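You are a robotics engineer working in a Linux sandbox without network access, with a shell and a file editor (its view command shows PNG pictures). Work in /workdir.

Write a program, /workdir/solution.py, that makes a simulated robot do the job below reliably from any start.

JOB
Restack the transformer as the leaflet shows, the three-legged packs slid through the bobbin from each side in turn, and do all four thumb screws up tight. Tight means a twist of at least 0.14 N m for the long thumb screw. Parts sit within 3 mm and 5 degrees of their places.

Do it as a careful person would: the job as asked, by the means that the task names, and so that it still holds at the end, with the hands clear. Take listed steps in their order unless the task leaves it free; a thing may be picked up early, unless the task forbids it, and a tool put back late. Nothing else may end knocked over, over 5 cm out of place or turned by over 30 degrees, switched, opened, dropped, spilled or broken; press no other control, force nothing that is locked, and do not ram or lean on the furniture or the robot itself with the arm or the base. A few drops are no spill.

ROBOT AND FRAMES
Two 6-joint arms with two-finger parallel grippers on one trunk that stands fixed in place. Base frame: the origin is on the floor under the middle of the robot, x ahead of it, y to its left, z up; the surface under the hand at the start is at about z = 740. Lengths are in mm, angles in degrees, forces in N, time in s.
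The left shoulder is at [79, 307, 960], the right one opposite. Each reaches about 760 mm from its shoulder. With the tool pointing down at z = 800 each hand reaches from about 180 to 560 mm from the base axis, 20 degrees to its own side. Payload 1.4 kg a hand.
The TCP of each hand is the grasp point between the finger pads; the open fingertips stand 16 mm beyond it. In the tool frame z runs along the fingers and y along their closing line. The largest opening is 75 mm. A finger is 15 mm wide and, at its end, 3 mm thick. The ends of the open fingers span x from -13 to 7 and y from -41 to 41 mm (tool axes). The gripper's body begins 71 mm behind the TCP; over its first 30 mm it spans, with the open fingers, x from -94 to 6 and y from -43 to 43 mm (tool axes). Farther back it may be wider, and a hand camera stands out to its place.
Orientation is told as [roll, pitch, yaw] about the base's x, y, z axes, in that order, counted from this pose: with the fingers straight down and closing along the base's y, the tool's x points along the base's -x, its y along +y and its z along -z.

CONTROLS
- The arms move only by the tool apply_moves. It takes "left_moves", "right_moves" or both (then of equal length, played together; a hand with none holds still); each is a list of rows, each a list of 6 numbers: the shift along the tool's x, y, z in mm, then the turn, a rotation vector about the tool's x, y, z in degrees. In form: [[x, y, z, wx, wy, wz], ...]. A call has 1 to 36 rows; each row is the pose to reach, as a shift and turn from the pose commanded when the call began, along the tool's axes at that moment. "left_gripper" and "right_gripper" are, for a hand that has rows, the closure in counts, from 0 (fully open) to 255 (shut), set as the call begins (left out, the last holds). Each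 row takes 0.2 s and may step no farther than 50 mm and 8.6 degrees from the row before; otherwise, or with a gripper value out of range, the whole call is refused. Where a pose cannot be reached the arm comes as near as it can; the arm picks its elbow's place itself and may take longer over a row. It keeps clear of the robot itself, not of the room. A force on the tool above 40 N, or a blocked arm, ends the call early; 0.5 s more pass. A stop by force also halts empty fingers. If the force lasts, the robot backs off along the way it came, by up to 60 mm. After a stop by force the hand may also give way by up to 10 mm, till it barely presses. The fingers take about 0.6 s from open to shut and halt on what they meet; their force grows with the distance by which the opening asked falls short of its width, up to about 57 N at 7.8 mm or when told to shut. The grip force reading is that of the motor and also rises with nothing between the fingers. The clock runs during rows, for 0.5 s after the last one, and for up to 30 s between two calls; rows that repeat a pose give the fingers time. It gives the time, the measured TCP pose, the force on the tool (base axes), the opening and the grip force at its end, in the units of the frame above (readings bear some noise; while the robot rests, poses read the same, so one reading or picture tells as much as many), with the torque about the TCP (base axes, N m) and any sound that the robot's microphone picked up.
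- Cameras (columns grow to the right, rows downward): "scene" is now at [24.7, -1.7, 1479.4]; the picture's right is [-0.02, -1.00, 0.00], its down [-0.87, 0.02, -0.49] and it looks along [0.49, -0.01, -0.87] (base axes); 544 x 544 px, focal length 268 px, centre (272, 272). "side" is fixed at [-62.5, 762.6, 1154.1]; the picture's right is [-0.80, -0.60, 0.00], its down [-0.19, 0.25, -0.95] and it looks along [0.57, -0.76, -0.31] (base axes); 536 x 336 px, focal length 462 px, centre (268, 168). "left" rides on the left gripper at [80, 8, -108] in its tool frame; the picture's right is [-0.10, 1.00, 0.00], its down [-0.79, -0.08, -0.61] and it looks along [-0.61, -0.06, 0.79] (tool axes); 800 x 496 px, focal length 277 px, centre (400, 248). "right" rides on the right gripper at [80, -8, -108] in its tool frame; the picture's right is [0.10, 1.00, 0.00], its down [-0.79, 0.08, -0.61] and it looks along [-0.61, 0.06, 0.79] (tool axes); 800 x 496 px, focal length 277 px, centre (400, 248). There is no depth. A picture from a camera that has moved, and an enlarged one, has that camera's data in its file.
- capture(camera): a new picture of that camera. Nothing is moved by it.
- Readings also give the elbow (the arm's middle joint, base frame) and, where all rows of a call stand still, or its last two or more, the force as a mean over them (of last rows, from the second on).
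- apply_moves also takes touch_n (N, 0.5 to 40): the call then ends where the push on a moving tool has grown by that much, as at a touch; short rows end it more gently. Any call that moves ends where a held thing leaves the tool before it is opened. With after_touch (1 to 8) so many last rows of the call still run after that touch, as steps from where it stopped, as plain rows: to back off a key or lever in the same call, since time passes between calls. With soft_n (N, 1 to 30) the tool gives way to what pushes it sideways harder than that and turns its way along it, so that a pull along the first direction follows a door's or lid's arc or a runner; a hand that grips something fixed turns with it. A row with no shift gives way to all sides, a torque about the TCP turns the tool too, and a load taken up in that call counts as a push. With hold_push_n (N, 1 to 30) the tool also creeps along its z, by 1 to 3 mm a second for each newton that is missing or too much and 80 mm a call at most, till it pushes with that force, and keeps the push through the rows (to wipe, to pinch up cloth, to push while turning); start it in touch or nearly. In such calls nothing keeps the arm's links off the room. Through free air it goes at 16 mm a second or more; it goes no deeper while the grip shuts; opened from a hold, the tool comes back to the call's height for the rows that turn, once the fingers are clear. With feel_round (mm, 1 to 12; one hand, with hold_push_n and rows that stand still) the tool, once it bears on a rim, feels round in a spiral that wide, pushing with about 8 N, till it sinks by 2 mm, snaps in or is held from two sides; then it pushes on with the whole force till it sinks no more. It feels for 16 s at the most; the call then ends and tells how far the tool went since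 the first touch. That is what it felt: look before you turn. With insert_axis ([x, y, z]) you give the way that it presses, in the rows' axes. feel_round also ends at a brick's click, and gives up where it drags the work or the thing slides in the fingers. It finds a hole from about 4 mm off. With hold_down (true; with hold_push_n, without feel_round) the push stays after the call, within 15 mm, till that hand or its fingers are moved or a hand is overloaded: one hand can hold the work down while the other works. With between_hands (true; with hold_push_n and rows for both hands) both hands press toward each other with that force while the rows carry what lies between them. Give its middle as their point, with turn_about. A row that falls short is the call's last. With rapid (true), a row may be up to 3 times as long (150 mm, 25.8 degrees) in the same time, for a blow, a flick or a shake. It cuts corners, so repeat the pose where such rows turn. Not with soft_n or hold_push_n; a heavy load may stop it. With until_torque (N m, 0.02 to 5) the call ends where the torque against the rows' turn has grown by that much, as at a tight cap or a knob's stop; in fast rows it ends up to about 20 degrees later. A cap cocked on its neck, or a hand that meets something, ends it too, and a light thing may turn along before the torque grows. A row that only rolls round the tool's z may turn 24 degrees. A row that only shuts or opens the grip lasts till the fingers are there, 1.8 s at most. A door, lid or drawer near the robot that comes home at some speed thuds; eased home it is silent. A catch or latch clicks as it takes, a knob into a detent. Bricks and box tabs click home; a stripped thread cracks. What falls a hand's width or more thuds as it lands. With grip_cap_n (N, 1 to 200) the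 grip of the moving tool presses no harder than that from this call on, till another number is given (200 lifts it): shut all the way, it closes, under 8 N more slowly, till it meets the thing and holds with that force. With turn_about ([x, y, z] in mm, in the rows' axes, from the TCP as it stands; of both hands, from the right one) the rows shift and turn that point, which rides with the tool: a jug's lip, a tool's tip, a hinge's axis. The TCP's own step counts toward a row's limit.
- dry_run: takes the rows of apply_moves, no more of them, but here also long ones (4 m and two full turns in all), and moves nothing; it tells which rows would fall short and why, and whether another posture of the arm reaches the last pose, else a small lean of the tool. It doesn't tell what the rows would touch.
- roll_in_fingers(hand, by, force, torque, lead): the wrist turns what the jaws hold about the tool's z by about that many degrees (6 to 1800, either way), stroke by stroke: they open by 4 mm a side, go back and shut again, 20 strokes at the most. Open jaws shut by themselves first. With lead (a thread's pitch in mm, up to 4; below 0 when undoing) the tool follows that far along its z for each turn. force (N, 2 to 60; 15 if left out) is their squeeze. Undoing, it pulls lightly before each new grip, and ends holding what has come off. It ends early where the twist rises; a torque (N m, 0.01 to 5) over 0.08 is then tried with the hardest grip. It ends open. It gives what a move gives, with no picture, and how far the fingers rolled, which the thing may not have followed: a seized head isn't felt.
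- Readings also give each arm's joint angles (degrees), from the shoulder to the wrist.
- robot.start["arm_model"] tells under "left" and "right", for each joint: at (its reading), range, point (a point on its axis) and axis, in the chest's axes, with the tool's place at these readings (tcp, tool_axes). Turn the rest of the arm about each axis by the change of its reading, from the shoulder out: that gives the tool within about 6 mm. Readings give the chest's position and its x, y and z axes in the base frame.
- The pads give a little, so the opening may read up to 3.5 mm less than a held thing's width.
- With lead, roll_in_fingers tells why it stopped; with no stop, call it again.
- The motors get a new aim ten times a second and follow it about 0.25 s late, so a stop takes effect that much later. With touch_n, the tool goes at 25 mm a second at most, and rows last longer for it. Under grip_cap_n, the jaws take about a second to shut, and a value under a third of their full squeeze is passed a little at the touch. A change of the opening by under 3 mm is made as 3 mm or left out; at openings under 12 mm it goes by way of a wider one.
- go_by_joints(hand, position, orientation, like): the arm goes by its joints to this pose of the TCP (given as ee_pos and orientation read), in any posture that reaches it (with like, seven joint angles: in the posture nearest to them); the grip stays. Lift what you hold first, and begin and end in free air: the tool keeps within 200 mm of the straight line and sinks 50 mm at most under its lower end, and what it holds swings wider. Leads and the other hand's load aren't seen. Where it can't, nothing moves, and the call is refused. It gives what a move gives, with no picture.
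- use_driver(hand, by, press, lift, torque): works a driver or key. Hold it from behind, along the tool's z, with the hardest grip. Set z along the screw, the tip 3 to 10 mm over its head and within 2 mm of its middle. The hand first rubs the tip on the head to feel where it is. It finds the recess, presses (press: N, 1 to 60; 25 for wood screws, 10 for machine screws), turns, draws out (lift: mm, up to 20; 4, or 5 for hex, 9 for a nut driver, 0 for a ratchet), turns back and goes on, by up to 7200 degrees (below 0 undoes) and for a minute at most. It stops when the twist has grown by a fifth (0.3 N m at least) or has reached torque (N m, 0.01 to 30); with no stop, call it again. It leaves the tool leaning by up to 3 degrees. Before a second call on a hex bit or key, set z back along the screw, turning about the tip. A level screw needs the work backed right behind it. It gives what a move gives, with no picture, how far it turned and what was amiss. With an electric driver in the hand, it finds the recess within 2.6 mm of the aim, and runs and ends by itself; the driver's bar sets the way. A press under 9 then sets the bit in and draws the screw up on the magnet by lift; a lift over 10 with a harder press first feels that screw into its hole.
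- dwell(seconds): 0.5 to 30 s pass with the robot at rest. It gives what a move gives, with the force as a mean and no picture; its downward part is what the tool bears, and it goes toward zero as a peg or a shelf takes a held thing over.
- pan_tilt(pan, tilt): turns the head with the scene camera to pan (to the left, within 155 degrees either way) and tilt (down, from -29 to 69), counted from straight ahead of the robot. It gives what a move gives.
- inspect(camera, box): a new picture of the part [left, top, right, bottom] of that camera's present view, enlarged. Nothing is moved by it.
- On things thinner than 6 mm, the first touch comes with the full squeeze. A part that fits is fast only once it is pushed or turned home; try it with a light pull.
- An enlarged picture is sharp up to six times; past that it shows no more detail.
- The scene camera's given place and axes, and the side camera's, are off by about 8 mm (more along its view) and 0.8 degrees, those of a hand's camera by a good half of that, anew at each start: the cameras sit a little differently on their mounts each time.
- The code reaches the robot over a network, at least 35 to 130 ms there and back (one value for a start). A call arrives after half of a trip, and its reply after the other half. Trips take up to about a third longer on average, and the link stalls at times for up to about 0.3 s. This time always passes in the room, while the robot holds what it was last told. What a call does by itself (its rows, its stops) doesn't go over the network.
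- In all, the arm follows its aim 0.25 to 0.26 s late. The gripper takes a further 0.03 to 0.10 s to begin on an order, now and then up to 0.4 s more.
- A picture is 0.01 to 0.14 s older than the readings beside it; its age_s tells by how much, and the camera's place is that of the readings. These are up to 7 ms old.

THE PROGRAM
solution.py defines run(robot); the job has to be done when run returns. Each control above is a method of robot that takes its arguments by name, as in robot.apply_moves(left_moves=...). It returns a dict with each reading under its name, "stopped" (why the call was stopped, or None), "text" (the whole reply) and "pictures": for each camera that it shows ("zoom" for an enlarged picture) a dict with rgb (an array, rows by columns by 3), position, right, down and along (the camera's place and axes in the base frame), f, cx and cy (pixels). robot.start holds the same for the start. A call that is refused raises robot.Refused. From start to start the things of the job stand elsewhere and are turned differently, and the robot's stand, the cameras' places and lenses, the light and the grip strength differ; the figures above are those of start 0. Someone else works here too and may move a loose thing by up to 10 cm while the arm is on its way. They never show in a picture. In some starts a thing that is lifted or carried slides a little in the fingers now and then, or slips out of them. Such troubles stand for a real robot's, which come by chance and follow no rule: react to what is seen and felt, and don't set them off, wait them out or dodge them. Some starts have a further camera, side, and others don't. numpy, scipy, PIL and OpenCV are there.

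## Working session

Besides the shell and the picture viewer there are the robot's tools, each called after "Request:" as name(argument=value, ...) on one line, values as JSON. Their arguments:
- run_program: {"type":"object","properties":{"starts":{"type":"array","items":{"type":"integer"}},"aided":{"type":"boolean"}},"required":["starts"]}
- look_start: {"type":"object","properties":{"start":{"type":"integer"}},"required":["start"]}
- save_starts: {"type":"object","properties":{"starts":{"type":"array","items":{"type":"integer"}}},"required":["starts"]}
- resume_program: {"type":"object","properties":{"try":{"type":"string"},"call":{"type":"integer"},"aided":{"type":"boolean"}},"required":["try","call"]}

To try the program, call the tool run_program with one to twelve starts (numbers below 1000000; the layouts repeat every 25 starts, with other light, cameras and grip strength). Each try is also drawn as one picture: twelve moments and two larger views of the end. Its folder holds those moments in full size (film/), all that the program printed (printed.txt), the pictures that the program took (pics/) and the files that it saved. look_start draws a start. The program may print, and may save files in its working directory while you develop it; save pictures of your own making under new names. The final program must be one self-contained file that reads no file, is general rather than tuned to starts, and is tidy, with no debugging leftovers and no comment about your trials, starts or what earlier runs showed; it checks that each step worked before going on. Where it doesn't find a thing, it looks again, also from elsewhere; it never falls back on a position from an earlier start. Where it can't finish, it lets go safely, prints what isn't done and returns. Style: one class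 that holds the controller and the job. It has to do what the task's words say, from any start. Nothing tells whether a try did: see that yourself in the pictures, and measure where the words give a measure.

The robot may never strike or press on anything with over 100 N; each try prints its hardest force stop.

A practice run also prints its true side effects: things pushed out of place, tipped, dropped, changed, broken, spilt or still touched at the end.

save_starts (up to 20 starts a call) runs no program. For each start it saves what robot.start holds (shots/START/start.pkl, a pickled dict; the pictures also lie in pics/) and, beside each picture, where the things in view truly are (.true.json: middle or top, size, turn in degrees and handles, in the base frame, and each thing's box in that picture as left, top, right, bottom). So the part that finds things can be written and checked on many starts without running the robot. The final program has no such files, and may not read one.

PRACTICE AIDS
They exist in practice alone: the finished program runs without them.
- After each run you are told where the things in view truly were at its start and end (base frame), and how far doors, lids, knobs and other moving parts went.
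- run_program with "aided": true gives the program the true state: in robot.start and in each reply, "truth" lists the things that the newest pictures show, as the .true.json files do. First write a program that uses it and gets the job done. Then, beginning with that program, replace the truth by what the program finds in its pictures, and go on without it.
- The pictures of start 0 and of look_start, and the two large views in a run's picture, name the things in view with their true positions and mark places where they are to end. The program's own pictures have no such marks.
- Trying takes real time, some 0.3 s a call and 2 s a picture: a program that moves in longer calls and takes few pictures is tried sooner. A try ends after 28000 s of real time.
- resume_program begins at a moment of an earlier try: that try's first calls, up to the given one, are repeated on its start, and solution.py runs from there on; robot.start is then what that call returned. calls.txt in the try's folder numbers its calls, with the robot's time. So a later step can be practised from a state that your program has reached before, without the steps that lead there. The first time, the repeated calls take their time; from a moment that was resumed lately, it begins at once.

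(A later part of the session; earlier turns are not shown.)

View /workdir/start0/pics/000_scene.png

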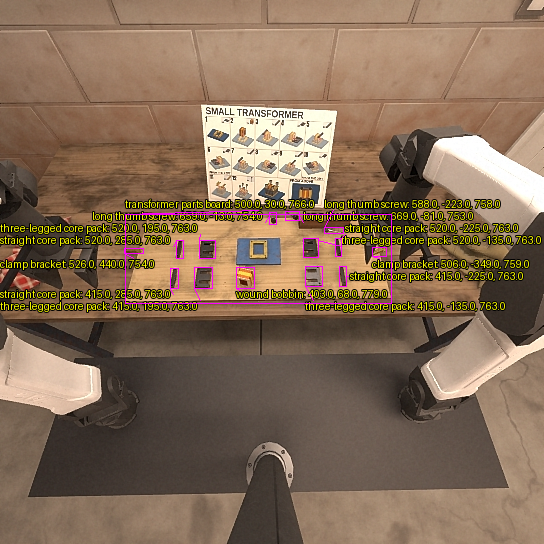

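```bash
cd /workdir && cat off.py dev.py t12.py t25.py && ls runs/019_start0 && sed -n '/step10/,$p' runs/019_start0/log.txt | cut -c1-220 | head -80
```

```text
# offline helper: loads the built program's definitions and a saved state
import os,sys
os.chdir('/workdir/tmp')
exec(open('/workdir/dev.py').read())
for _f in ('job','job2','job3'):
    pass
exec(compile(''.join(open(f'/workdir/src/{f}.py').read() for f in ('job','job2','job3','devtail') if os.path.exists(f'/workdir/src/{f}.py')),'jobs','exec'))
_LOG=sys.stdout
def keep(*a,**k): pass
def trace(*a,**k): pass
def state(run,name):
    return restore(None,glob.glob(f'/workdir/runs/{run}/state_*{name}.pkl')[0])
import sys,pickle,os,time,glob
for _f in ('kin','vis','parts','arm'):
    if os.path.exists(f'/workdir/src/{_f}.py'): exec(compile(open(f'/workdir/src/{_f}.py').read(),_f,'exec'))
from PIL import Image
np.set_printoptions(precision=2,suppress=True,linewidth=200)
def load(run):
    D=pickle.load(open(f'/workdir/runs/{run}/data.pkl','rb'))
    for d in D: d['pic']['rgb']=cv2.imdecode(d['pic']['rgb'],1)
    return D
def show(ims,cols=2,scale=1.0,out='/workdir/tmp/a.png'):
    ims=[cv2.resize(i,None,fx=scale,fy=scale,interpolation=cv2.INTER_AREA if scale<1 else cv2.INTER_CUBIC) for i in ims]
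    ims=[np.dstack([i]*3) if i.ndim==2 else i for i in ims]
    w=max(i.shape[1] for i in ims);h=max(i.shape[0] for i in ims)
    m=np.zeros((h*((len(ims)+cols-1)//cols),w*cols,3),np.uint8)
    for k,i in enumerate(ims): m[(k//cols)*h:(k//cols)*h+i.shape[0],(k%cols)*w:(k%cols)*w+i.shape[1]]=i
    Image.fromarray(m).save(out)
def draw(view,items,img=None,others=(),gain=1.0):
    img=(255*(view['rgb']/255.)**(1/gain)).astype(np.uint8) if img is None else img
    for k,(m,T) in enumerate(items):
        E=seen_edges(m,T,view)
        for u,v in project(view,move(T,E[:,:3]))[0]:
            cv2.circle(img,(int(u*16),int(v*16)),14,[(0,255,0),(255,0,255),(0,255,255),(255,0,0)][k%4],-1,cv2.LINE_AA,4)
    return img
def ortho(view,T,x,y,res=10,grid=0):
    u,v=np.meshgrid(np.arange(x[0],x[1],1/res),np.arange(y[1],y[0],-1/res))
    img=sample(view['rgb'],project(view,move(T,np.dstack([u,v,0*u])))[0])
    if grid:
        for a in np.arange(np.ceil(x[0]/grid)*grid,x[1],grid):
            for b in np.arange(np.ceil(y[0]/grid)*grid,y[1],grid):
                cv2.circle(img,(int(round((a-x[0])*res)),int(round((y[1]-b)*res))),2 if a==0 or b==0 else 1,(0,255,0) if a%10==0 and b%10==0 else (255,0,255),-1)
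    return img
def fit_shape(build,par,free,groups,spread,reaches=(1.2,0.8,0.5,0.3,0.3),others=()):
    """groups: list of [views,T]"""
    par=dict(par)
    for reach in reaches:
        M=build(**par); Ms=[build(**{**par,k:par[k]+1e-4}) for k in free]
        H=np.eye(len(free))*0.05; g=np.zeros(len(free)); ms=[]
        for G in groups:
            f=refine(M,G[1],G[0],spread,reaches=(reach,reach)); G[1]=T=f['T']; ms.append(f['match'])
            Js=[];ys=[];ws=[]
            for v in G[0]:
                E=seen_edges(M,T,v); Es=[seen_edges(m,T,v) for m in Ms]
                if not len(E) or any(len(e)!=len(E) for e in Es): continue
                P,uv,n,depth=edge_geometry(v,T,E); sc=v['f']/depth
                off,firm=edge_offsets(v,uv,n,max(reach*np.median(sc),1.5))
                lat=np.c_[n,-((uv-v['c'])*n).sum(1)/v['f']]@v['T'][:3,:3].T
                J=np.c_[lat,np.radians(np.cross(P-T[:3,3],lat)),np.array([np.clip(((move(T,e[:,:3])-P)*lat).sum(1)/1e-4,-3,3) for e in Es]).T]
                y=off/sc; Js.append(J);ys.append(y);ws.append(firm*E[:,12]/(1+(y/(0.5*reach))**2)**2)
            if not Js: continue
            J=np.vstack(Js);y=np.concatenate(ys);w=np.concatenate(ws)
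            A=J.T@(J*w[:,None]);b=J.T@(w*y);A[:6,:6]+=np.diag(0.1/np.array(spread)**2)
            K=A[6:,:6]@np.linalg.inv(A[:6,:6]); H+=A[6:,6:]-K@A[:6,6:]; g+=b[6:]-K@b[:6]
        d=np.linalg.solve(H,g)
        for k,x in zip(free,d): par[k]+=x
    print({k:round(float(par[k]),2) for k in free},'match',np.round(np.mean(ms),3))
    return par
def views(run,tag=None):
    out=[]
    with open(f'/workdir/runs/{run}/views.pkl','rb') as f:
        while True:
            try: d=pickle.load(f)
            except EOFError: break
            d['n']=len(out); out.append(d)
    out=[d for d in out if tag is None or d['tag'].startswith(tag)]
    for d in out: d['rgb']=cv2.imdecode(d['rgb'],1); d['cache']={}
    return out
import sys
exec(open('/workdir/dev.py').read())
run=sys.argv[1]; calls=[int(a) for a in sys.argv[3:]]; tag=sys.argv[2]
V=[v for v in views(run,tag) if v['call'] in calls]
ims=[]
for v in V:
    v=dict(v); img=(255*(v['rgb']/255.)**(1/1.4)).astype(np.uint8)
    if os.environ.get('D','1')=='1':
        items=[(FOOT,ORIGIN)]+[(KINDS[t['kind']],t['T']) for t in v['things'] if np.linalg.norm(t['T'][:3,3]-(v['T'][:3,3]+170*v['T'][:3,2]))<160]
        for k,(m,T) in enumerate(items):
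            o=[s for j,(m2,T2) in enumerate(items) if j!=k for s in moved_solids(T2,m2['solids'])]
            E=seen_edges(m,T,dict(v,cover=v['cover']+o))
            for a,b in project(v,move(T,E[:,:3]))[0]:
                cv2.circle(img,(int(a*16),int(b*16)),14,[(0,255,0),(255,0,255),(0,255,255),(255,0,0)][k%4],-1,cv2.LINE_AA,4)
    cv2.putText(img,'%s %d'%(v['tag'],v['call']),(5,20),0,0.6,(255,255,0),2)
    ims.append(img)
show(ims,2,float(os.environ.get('S',1)))
exec(open('/workdir/dev.py').read())
run=sys.argv[1]; lo,hi=int(sys.argv[2]),int(sys.argv[3]); name=sys.argv[4]; k=int(sys.argv[5])
C={3:(0,2.4,6.9),4:(0,0,-27)}.get(k,(0,0,0))
for v in views(run):
    if lo<=v['call']<=hi:
        est=[move(t['T'],C) for t in v['things'] if t['kind']==k]
        tr=[(np.array(t['centre'])-v['foot'],t.get('yaw'),t.get('tilt')) for t in v['truth'] if name in t['name']]
        target=v['T'][:3,3]+170*v['T'][:3,2]
        if not est or not tr: continue
        e=min(est,key=lambda p:np.linalg.norm(p-target)); t=min(tr,key=lambda p:np.linalg.norm(p[0]-e))
        print(v['call'],v['tag'],e.round(1),t,(e-t[0]).round(1),'ray',unit(e-v['T'][:3,3]))
calls.txt
film
film.png
log.txt
pics
printed.txt
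solution.py
state_0372_step9.pkl
state_0402_step10.pkl
trace.txt
views.pkl
[ 508 c 402 t 529 cpu   7] CHECKPOINT step10
[ 509 c 402 t 529 cpu   7]   options [np.float64(4.7), np.float64(3.0), np.float64(7.9)]
[ 509 c 402 t 529 cpu   7] STEP thumb screw right 3.0 [ 124.25  -50.29  -12.73  101.54   12.39 -134.09] [27. 68. 53. 18. 97. 12.] [  46.   65.   43.   63.  119. -105.]
[ 515 c 405 t 534 cpu   7]   fixture 0.72 32 [ 0.72  0.    1.31 -0.   -0.01  0.  ]
[ 515 c 405 t 534 cpu   8]   look thumb screw 0.67 45 [-3.19  0.6   2.11 -0.67  1.37  1.92]
[ 518 c 407 t 536 cpu   8]   look thumb screw 0.6 40 [-5.59 -1.73  0.57 -1.19  2.58  2.16]
[ 524 c 410 t 541 cpu   8]   at pick [-0.29  0.28 -0.32  0.05 -0.02 -0.01]
[ 527 c 411 t 543 cpu   8]   gripped 16.0 56.8
[ 532 c 413 t 544 cpu   8]   grip 0.55 29 [ 0.37 -0.51 -0.81 -0.05 -1.05 -0.28]
[ 545 c 415 t 550 cpu   9]   work 0.83 109 [ 0.4  -0.08  3.12 -0.08  0.18  0.21]
[ 546 c 416 t 550 cpu   9]   scene 0.47 173 [-0.07 -0.11  0.    0.    0.   -0.  ]
[ 546 c 416 t 550 cpu   9]   grip 0.51 39 [ 0.04  0.02 -0.26  0.27 -0.12 -0.42]
[ 575 c 420 t 556 cpu   9]   work 0.83 104 [-0.31  0.75 -0.18  0.02  0.03 -0.05]
[ 578 c 421 t 556 cpu   9]   scene 0.46 163 [-0.    0.09  0.    0.    0.   -0.  ]
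[ 578 c 421 t 556 cpu   9]   grip 0.49 40 [-0.11 -0.01  0.13 -0.    0.27 -0.  ]
[ 578 c 421 t 556 cpu   9]   at [ 0.42 -1.28  0.99 -0.22 -0.6  -0.36] [1.04 1.51 0.99] []
[ 627 c 426 t 562 cpu   9]   work 0.78 96 [-2.87  3.09 -0.89  0.07  0.16  0.4 ]
[ 629 c 427 t 562 cpu  10]   scene 0.44 168 [0.05 0.07 0.   0.   0.   0.03]
[ 630 c 427 t 562 cpu  10]   grip 0.41 39 [-0.11 -0.05 -0.94 -0.11 -2.4  -0.07]
[ 630 c 427 t 562 cpu  10]   at [ 5.43 -4.43  3.51  0.6   0.57 -0.54] [5.02 3.99 3.52] []
[ 666 c 432 t 569 cpu  10]   work 0.75 94 [ 1.25 -2.18 -0.57 -0.05  0.05 -0.21]
[ 668 c 433 t 569 cpu  10]   scene 0.45 148 [ 0.04 -0.01  0.    0.    0.   -0.02]
[ 668 c 433 t 569 cpu  10]   grip 0.41 41 [ 0.12 -0.01  0.34  0.01  0.01  0.  ]
[ 668 c 433 t 569 cpu  10]   at [ 1.65 -0.52  4.18 -0.67 -1.14  0.17] [2.85 1.22 4.19] []
[ 712 c 438 t 576 cpu  10]   work 0.75 92 [-0.52  0.94  0.32  0.03  0.07  0.12]
[ 714 c 439 t 576 cpu  10]   scene 0.45 150 [ 0.05 -0.04  0.    0.    0.   -0.01]
[ 715 c 439 t 576 cpu  11]   grip 0.43 41 [-1.02  0.11  1.04 -0.03 -3.71 -0.03]
[ 715 c 439 t 576 cpu  11]   at [ 2.93 -2.37  2.31  0.84  1.98 -0.11] [1.48 1.75 2.35] []
[ 728 c 441 t 578 cpu  11]   work 0.75 74 [ 0.82 -1.31 -0.01 -0.02  0.01 -0.28]
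[ 730 c 442 t 578 cpu  11]   scene 0.31 139 [-0.01 -0.19  0.    0.    0.    0.01]
[ 730 c 442 t 578 cpu  11]   grip 0.38 47 [-1.64 -0.43  1.72  0.18 -1.63  0.15]
[ 730 c 442 t 578 cpu  11]   at [ 0.56 -1.63 10.54 -1.28 -2.15 -0.33] [ 2.8   2.98 10.6 ] []
[ 771 c 447 t 585 cpu  11]   work 0.52 72 [-1.55  0.9   0.14  0.01  0.02  0.31]
[ 774 c 448 t 585 cpu  12]   scene 0.4 143 [-0.03 -0.03  0.    0.    0.   -0.02]
[ 774 c 448 t 585 cpu  12]   grip 0.35 86 [ -0.14  -0.72  -0.82   0.67 -11.75   0.77]
[ 774 c 448 t 585 cpu  12]   at [ 3.79 -3.15  1.82 -0.91 -1.21 -0.52] [5.06 4.11 1.84] []
[ 822 c 453 t 592 cpu  12]   work 0.77 80 [ 1.11 -0.27 -0.03 -0.   -0.01 -0.22]
[ 825 c 454 t 592 cpu  12]   scene 0.37 138 [-0.06  0.01  0.    0.    0.   -0.  ]
[ 825 c 454 t 592 cpu  12]   grip 0.46 42 [-1.29 -0.46  1.24  0.22 -1.66  0.2 ]
[ 825 c 454 t 592 cpu  12]   at [ 0.17 -1.51  0.66  0.63  0.26 -0.17] [0.1  1.05 0.66] []
[ 877 c 459 t 599 cpu  13]   work 0.76 77 [ 0.46 -0.3   0.52 -0.02 -0.02  0.06]
[ 879 c 460 t 599 cpu  13]   scene 0.35 140 [-0.06 -0.04  0.    0.    0.   -0.02]
[ 879 c 460 t 599 cpu  13]   grip 0.42 43 [-0.    0.05 -0.17 -0.02 -0.53 -0.02]
[ 879 c 460 t 599 cpu  13]   at [ 0.7  -0.89  0.83  0.34  0.04 -0.19] [0.67 0.64 0.83] []
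[ 891 c 462 t 601 cpu  13]   work 0.75 69 [ 0.6  -1.2  -1.03 -0.04  0.01 -0.1 ]
[ 894 c 463 t 601 cpu  13]   scene 0.3 136 [-0.05 -0.12  0.    0.    0.   -0.02]
[ 894 c 463 t 601 cpu  13]   grip 0.41 74 [-0.17 -0.02  0.48  0.15 -3.85  0.18]
[ 894 c 463 t 601 cpu  13]   at [ 0.85 -0.12  8.33  1.22  2.07  0.07] [1.32 1.15 8.38] []
[ 937 c 468 t 608 cpu  14]   work 0.73 48 [ 0.31  0.5   0.41  0.02 -0.01 -0.05]
[ 939 c 469 t 608 cpu  14]   scene 0.21 126 [-0.16 -0.45 -0.    0.    0.   -0.03]
[ 939 c 469 t 608 cpu  14]   grip 0.48 72 [-0.41  0.04 -0.02 -0.17 -0.39 -0.2 ]
[ 939 c 469 t 608 cpu  14]   at [-1.29 -1.43  0.69 -0.55  0.46  0.04] [1.77 2.   0.69] []
[ 991 c 474 t 614 cpu  14]   work 0.75 40 [-0.52  1.1   0.14  0.02  0.    0.14]
[ 994 c 475 t 614 cpu  14]   scene 0.21 125 [-0.17 -0.45 -0.    0.    0.   -0.03]
[ 994 c 475 t 614 cpu  14]   grip 0.47 80 [-0.12  0.11 -0.21 -0.28 -0.98 -0.34]
[ 994 c 475 t 614 cpu  14]   at [ 0.44 -2.23  0.65 -0.32  0.61 -0.15] [0.2  2.57 0.66] []
[1048 c 480 t 621 cpu  14]   work 0.73 60 [ 0.27 -1.09  0.44 -0.02 -0.02 -0.21]
[1051 c 481 t 621 cpu  14]   scene 0.18 121 [-0.17  0.34 -0.    0.    0.   -0.01]
[1051 c 481 t 621 cpu  14]   grip 0.55 77 [-0.01  0.   -0.04 -0.12 -0.41 -0.14]
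[1051 c 481 t 621 cpu  14]   at [0.54 3.93 0.15 1.01 0.18 0.02] [0.41 4.99 0.16] []
[1067 c 483 t 623 cpu  15]   work 0.69 42 [-0.18 -0.47 -0.15 -0.02  0.01  0.03]
[1069 c 484 t 623 cpu  15]   scene 0.11 114 [-0.17  0.08 -0.   -0.   -0.    0.01]
[1069 c 484 t 623 cpu  15]   grip 0.44 101 [-1.09  0.05  0.49  0.01 -4.3   0.  ]
[1069 c 484 t 623 cpu  15]   at [ 4.36  0.63  6.08  2.22  1.28 -0.22] [3.43 2.95 6.14] []
[1103 c 489 t 630 cpu  15]   work 0.79 29 [-0.77  1.06  0.06  0.03  0.01  0.05]
[1105 c 490 t 630 cpu  15]   scene 0.07 103 [-0.22  0.45 -0.    0.   -0.   -0.02]
[1105 c 490 t 630 cpu  15]   grip 0.48 93 [ 0.14 -0.03 -0.12  0.11  0.28  0.15]
[1105 c 490 t 630 cpu  15]   at [ 0.92  0.06  0.11  0.2  -0.2   0.04] [1.12 0.27 0.11] []
[1118 c 493 t 633 cpu  16]   work 0.71 45 [ 0.27 -0.72  0.26 -0.01 -0.03 -0.07]
[1120 c 494 t 633 cpu  16]   scene 0.05 113 [-0.21 -0.48 -0.   -0.   -0.    0.03]
[1120 c 494 t 633 cpu  16]   grip 0.45 100 [ 0.02  0.02  0.01 -0.01  0.15 -0.01]
[1120 c 494 t 633 cpu  16]   at [ 0.32  0.42 -0.75 -0.38  0.05 -0.01] [0.28 0.14 0.75] []
[1130 c 496 t 635 cpu  16]   work 0.71 29 [ 0.1  -0.48 -0.09 -0.02 -0.    0.01]
[1133 c 497 t 635 cpu  16]   scene 0.05 112 [-0.22 -0.56 -0.   -0.   -0.    0.04]
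[1133 c 497 t 635 cpu  16]   grip 0.44 110 [-0.31  0.1  -0.12 -0.3  -0.69 -0.44]
[1133 c 497 t 635 cpu  16]   at [ 2.17 -0.85  5.65 -0.9  -1.21 -0.18] [3.43 1.79 5.67] []
[1164 c 502 t 642 cpu  16]   work 0.75 31 [-1.41  1.57  0.04  0.03  0.02  0.22]
[1166 c 503 t 642 cpu  16]   scene 0.06 112 [-0.21 -0.32 -0.   -0.   -0.    0.  ]
[1166 c 503 t 642 cpu  16]   grip 0.44 101 [-0.08 -0.03  0.09 -0.14 -0.42 -0.2 ]
[1166 c 503 t 642 cpu  16]   at [ 0.74 -0.61 -0.46  0.09  1.25  0.05] [0.57 0.54 0.45] []
```

```bash
cd /workdir && D=1 S=0.8 python3 t12.py 019_start0 work 415 420 426 432 && ls runs/019_start0/film
```

```text
Traceback (most recent call last):
  File "/workdir/t12.py", line 17, in <module>
    show(ims,2,float(os.environ.get('S',1)))
    ~~~~^^^^^^^^^^^^^^^^^^^^^^^^^^^^^^^^^^^^
  File "<string>", line 13, in show
ValueError: max() iterable argument is empty
```

View /workdir/tmp/a.png

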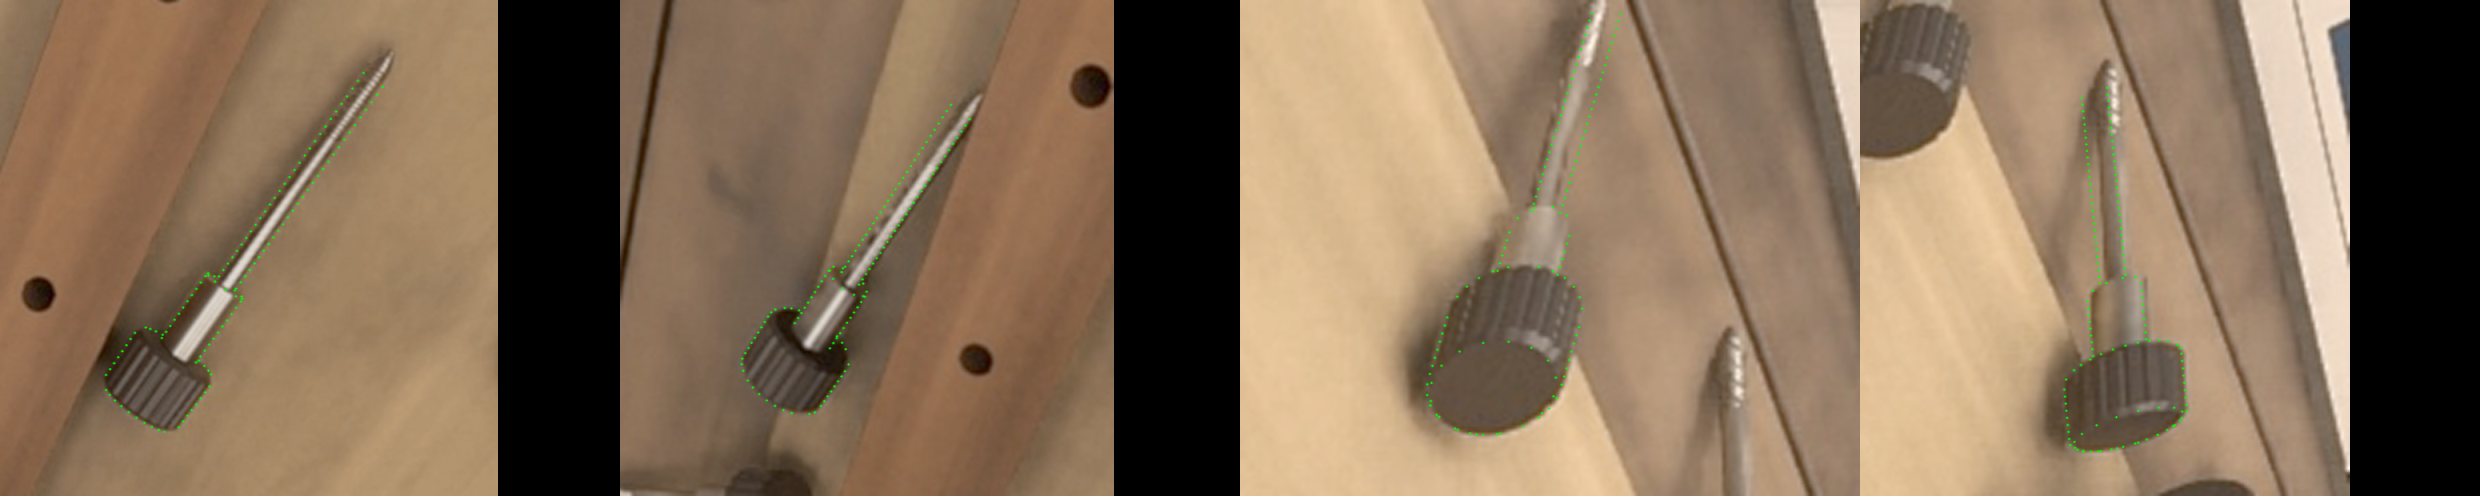

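```bash
cd /workdir && D=1 S=0.8 python3 t12.py 019_start0 work 416 421 427 442 && ls runs/019_start0/film
```

```text
00_363s.png
01_382s.png
02_429s.png
03_453s.png
04_478s.png
05_504s.png
06_561s.png
07_592s.png
08_624s.png
09_658s.png
10_730s.png
11_730s.png
```

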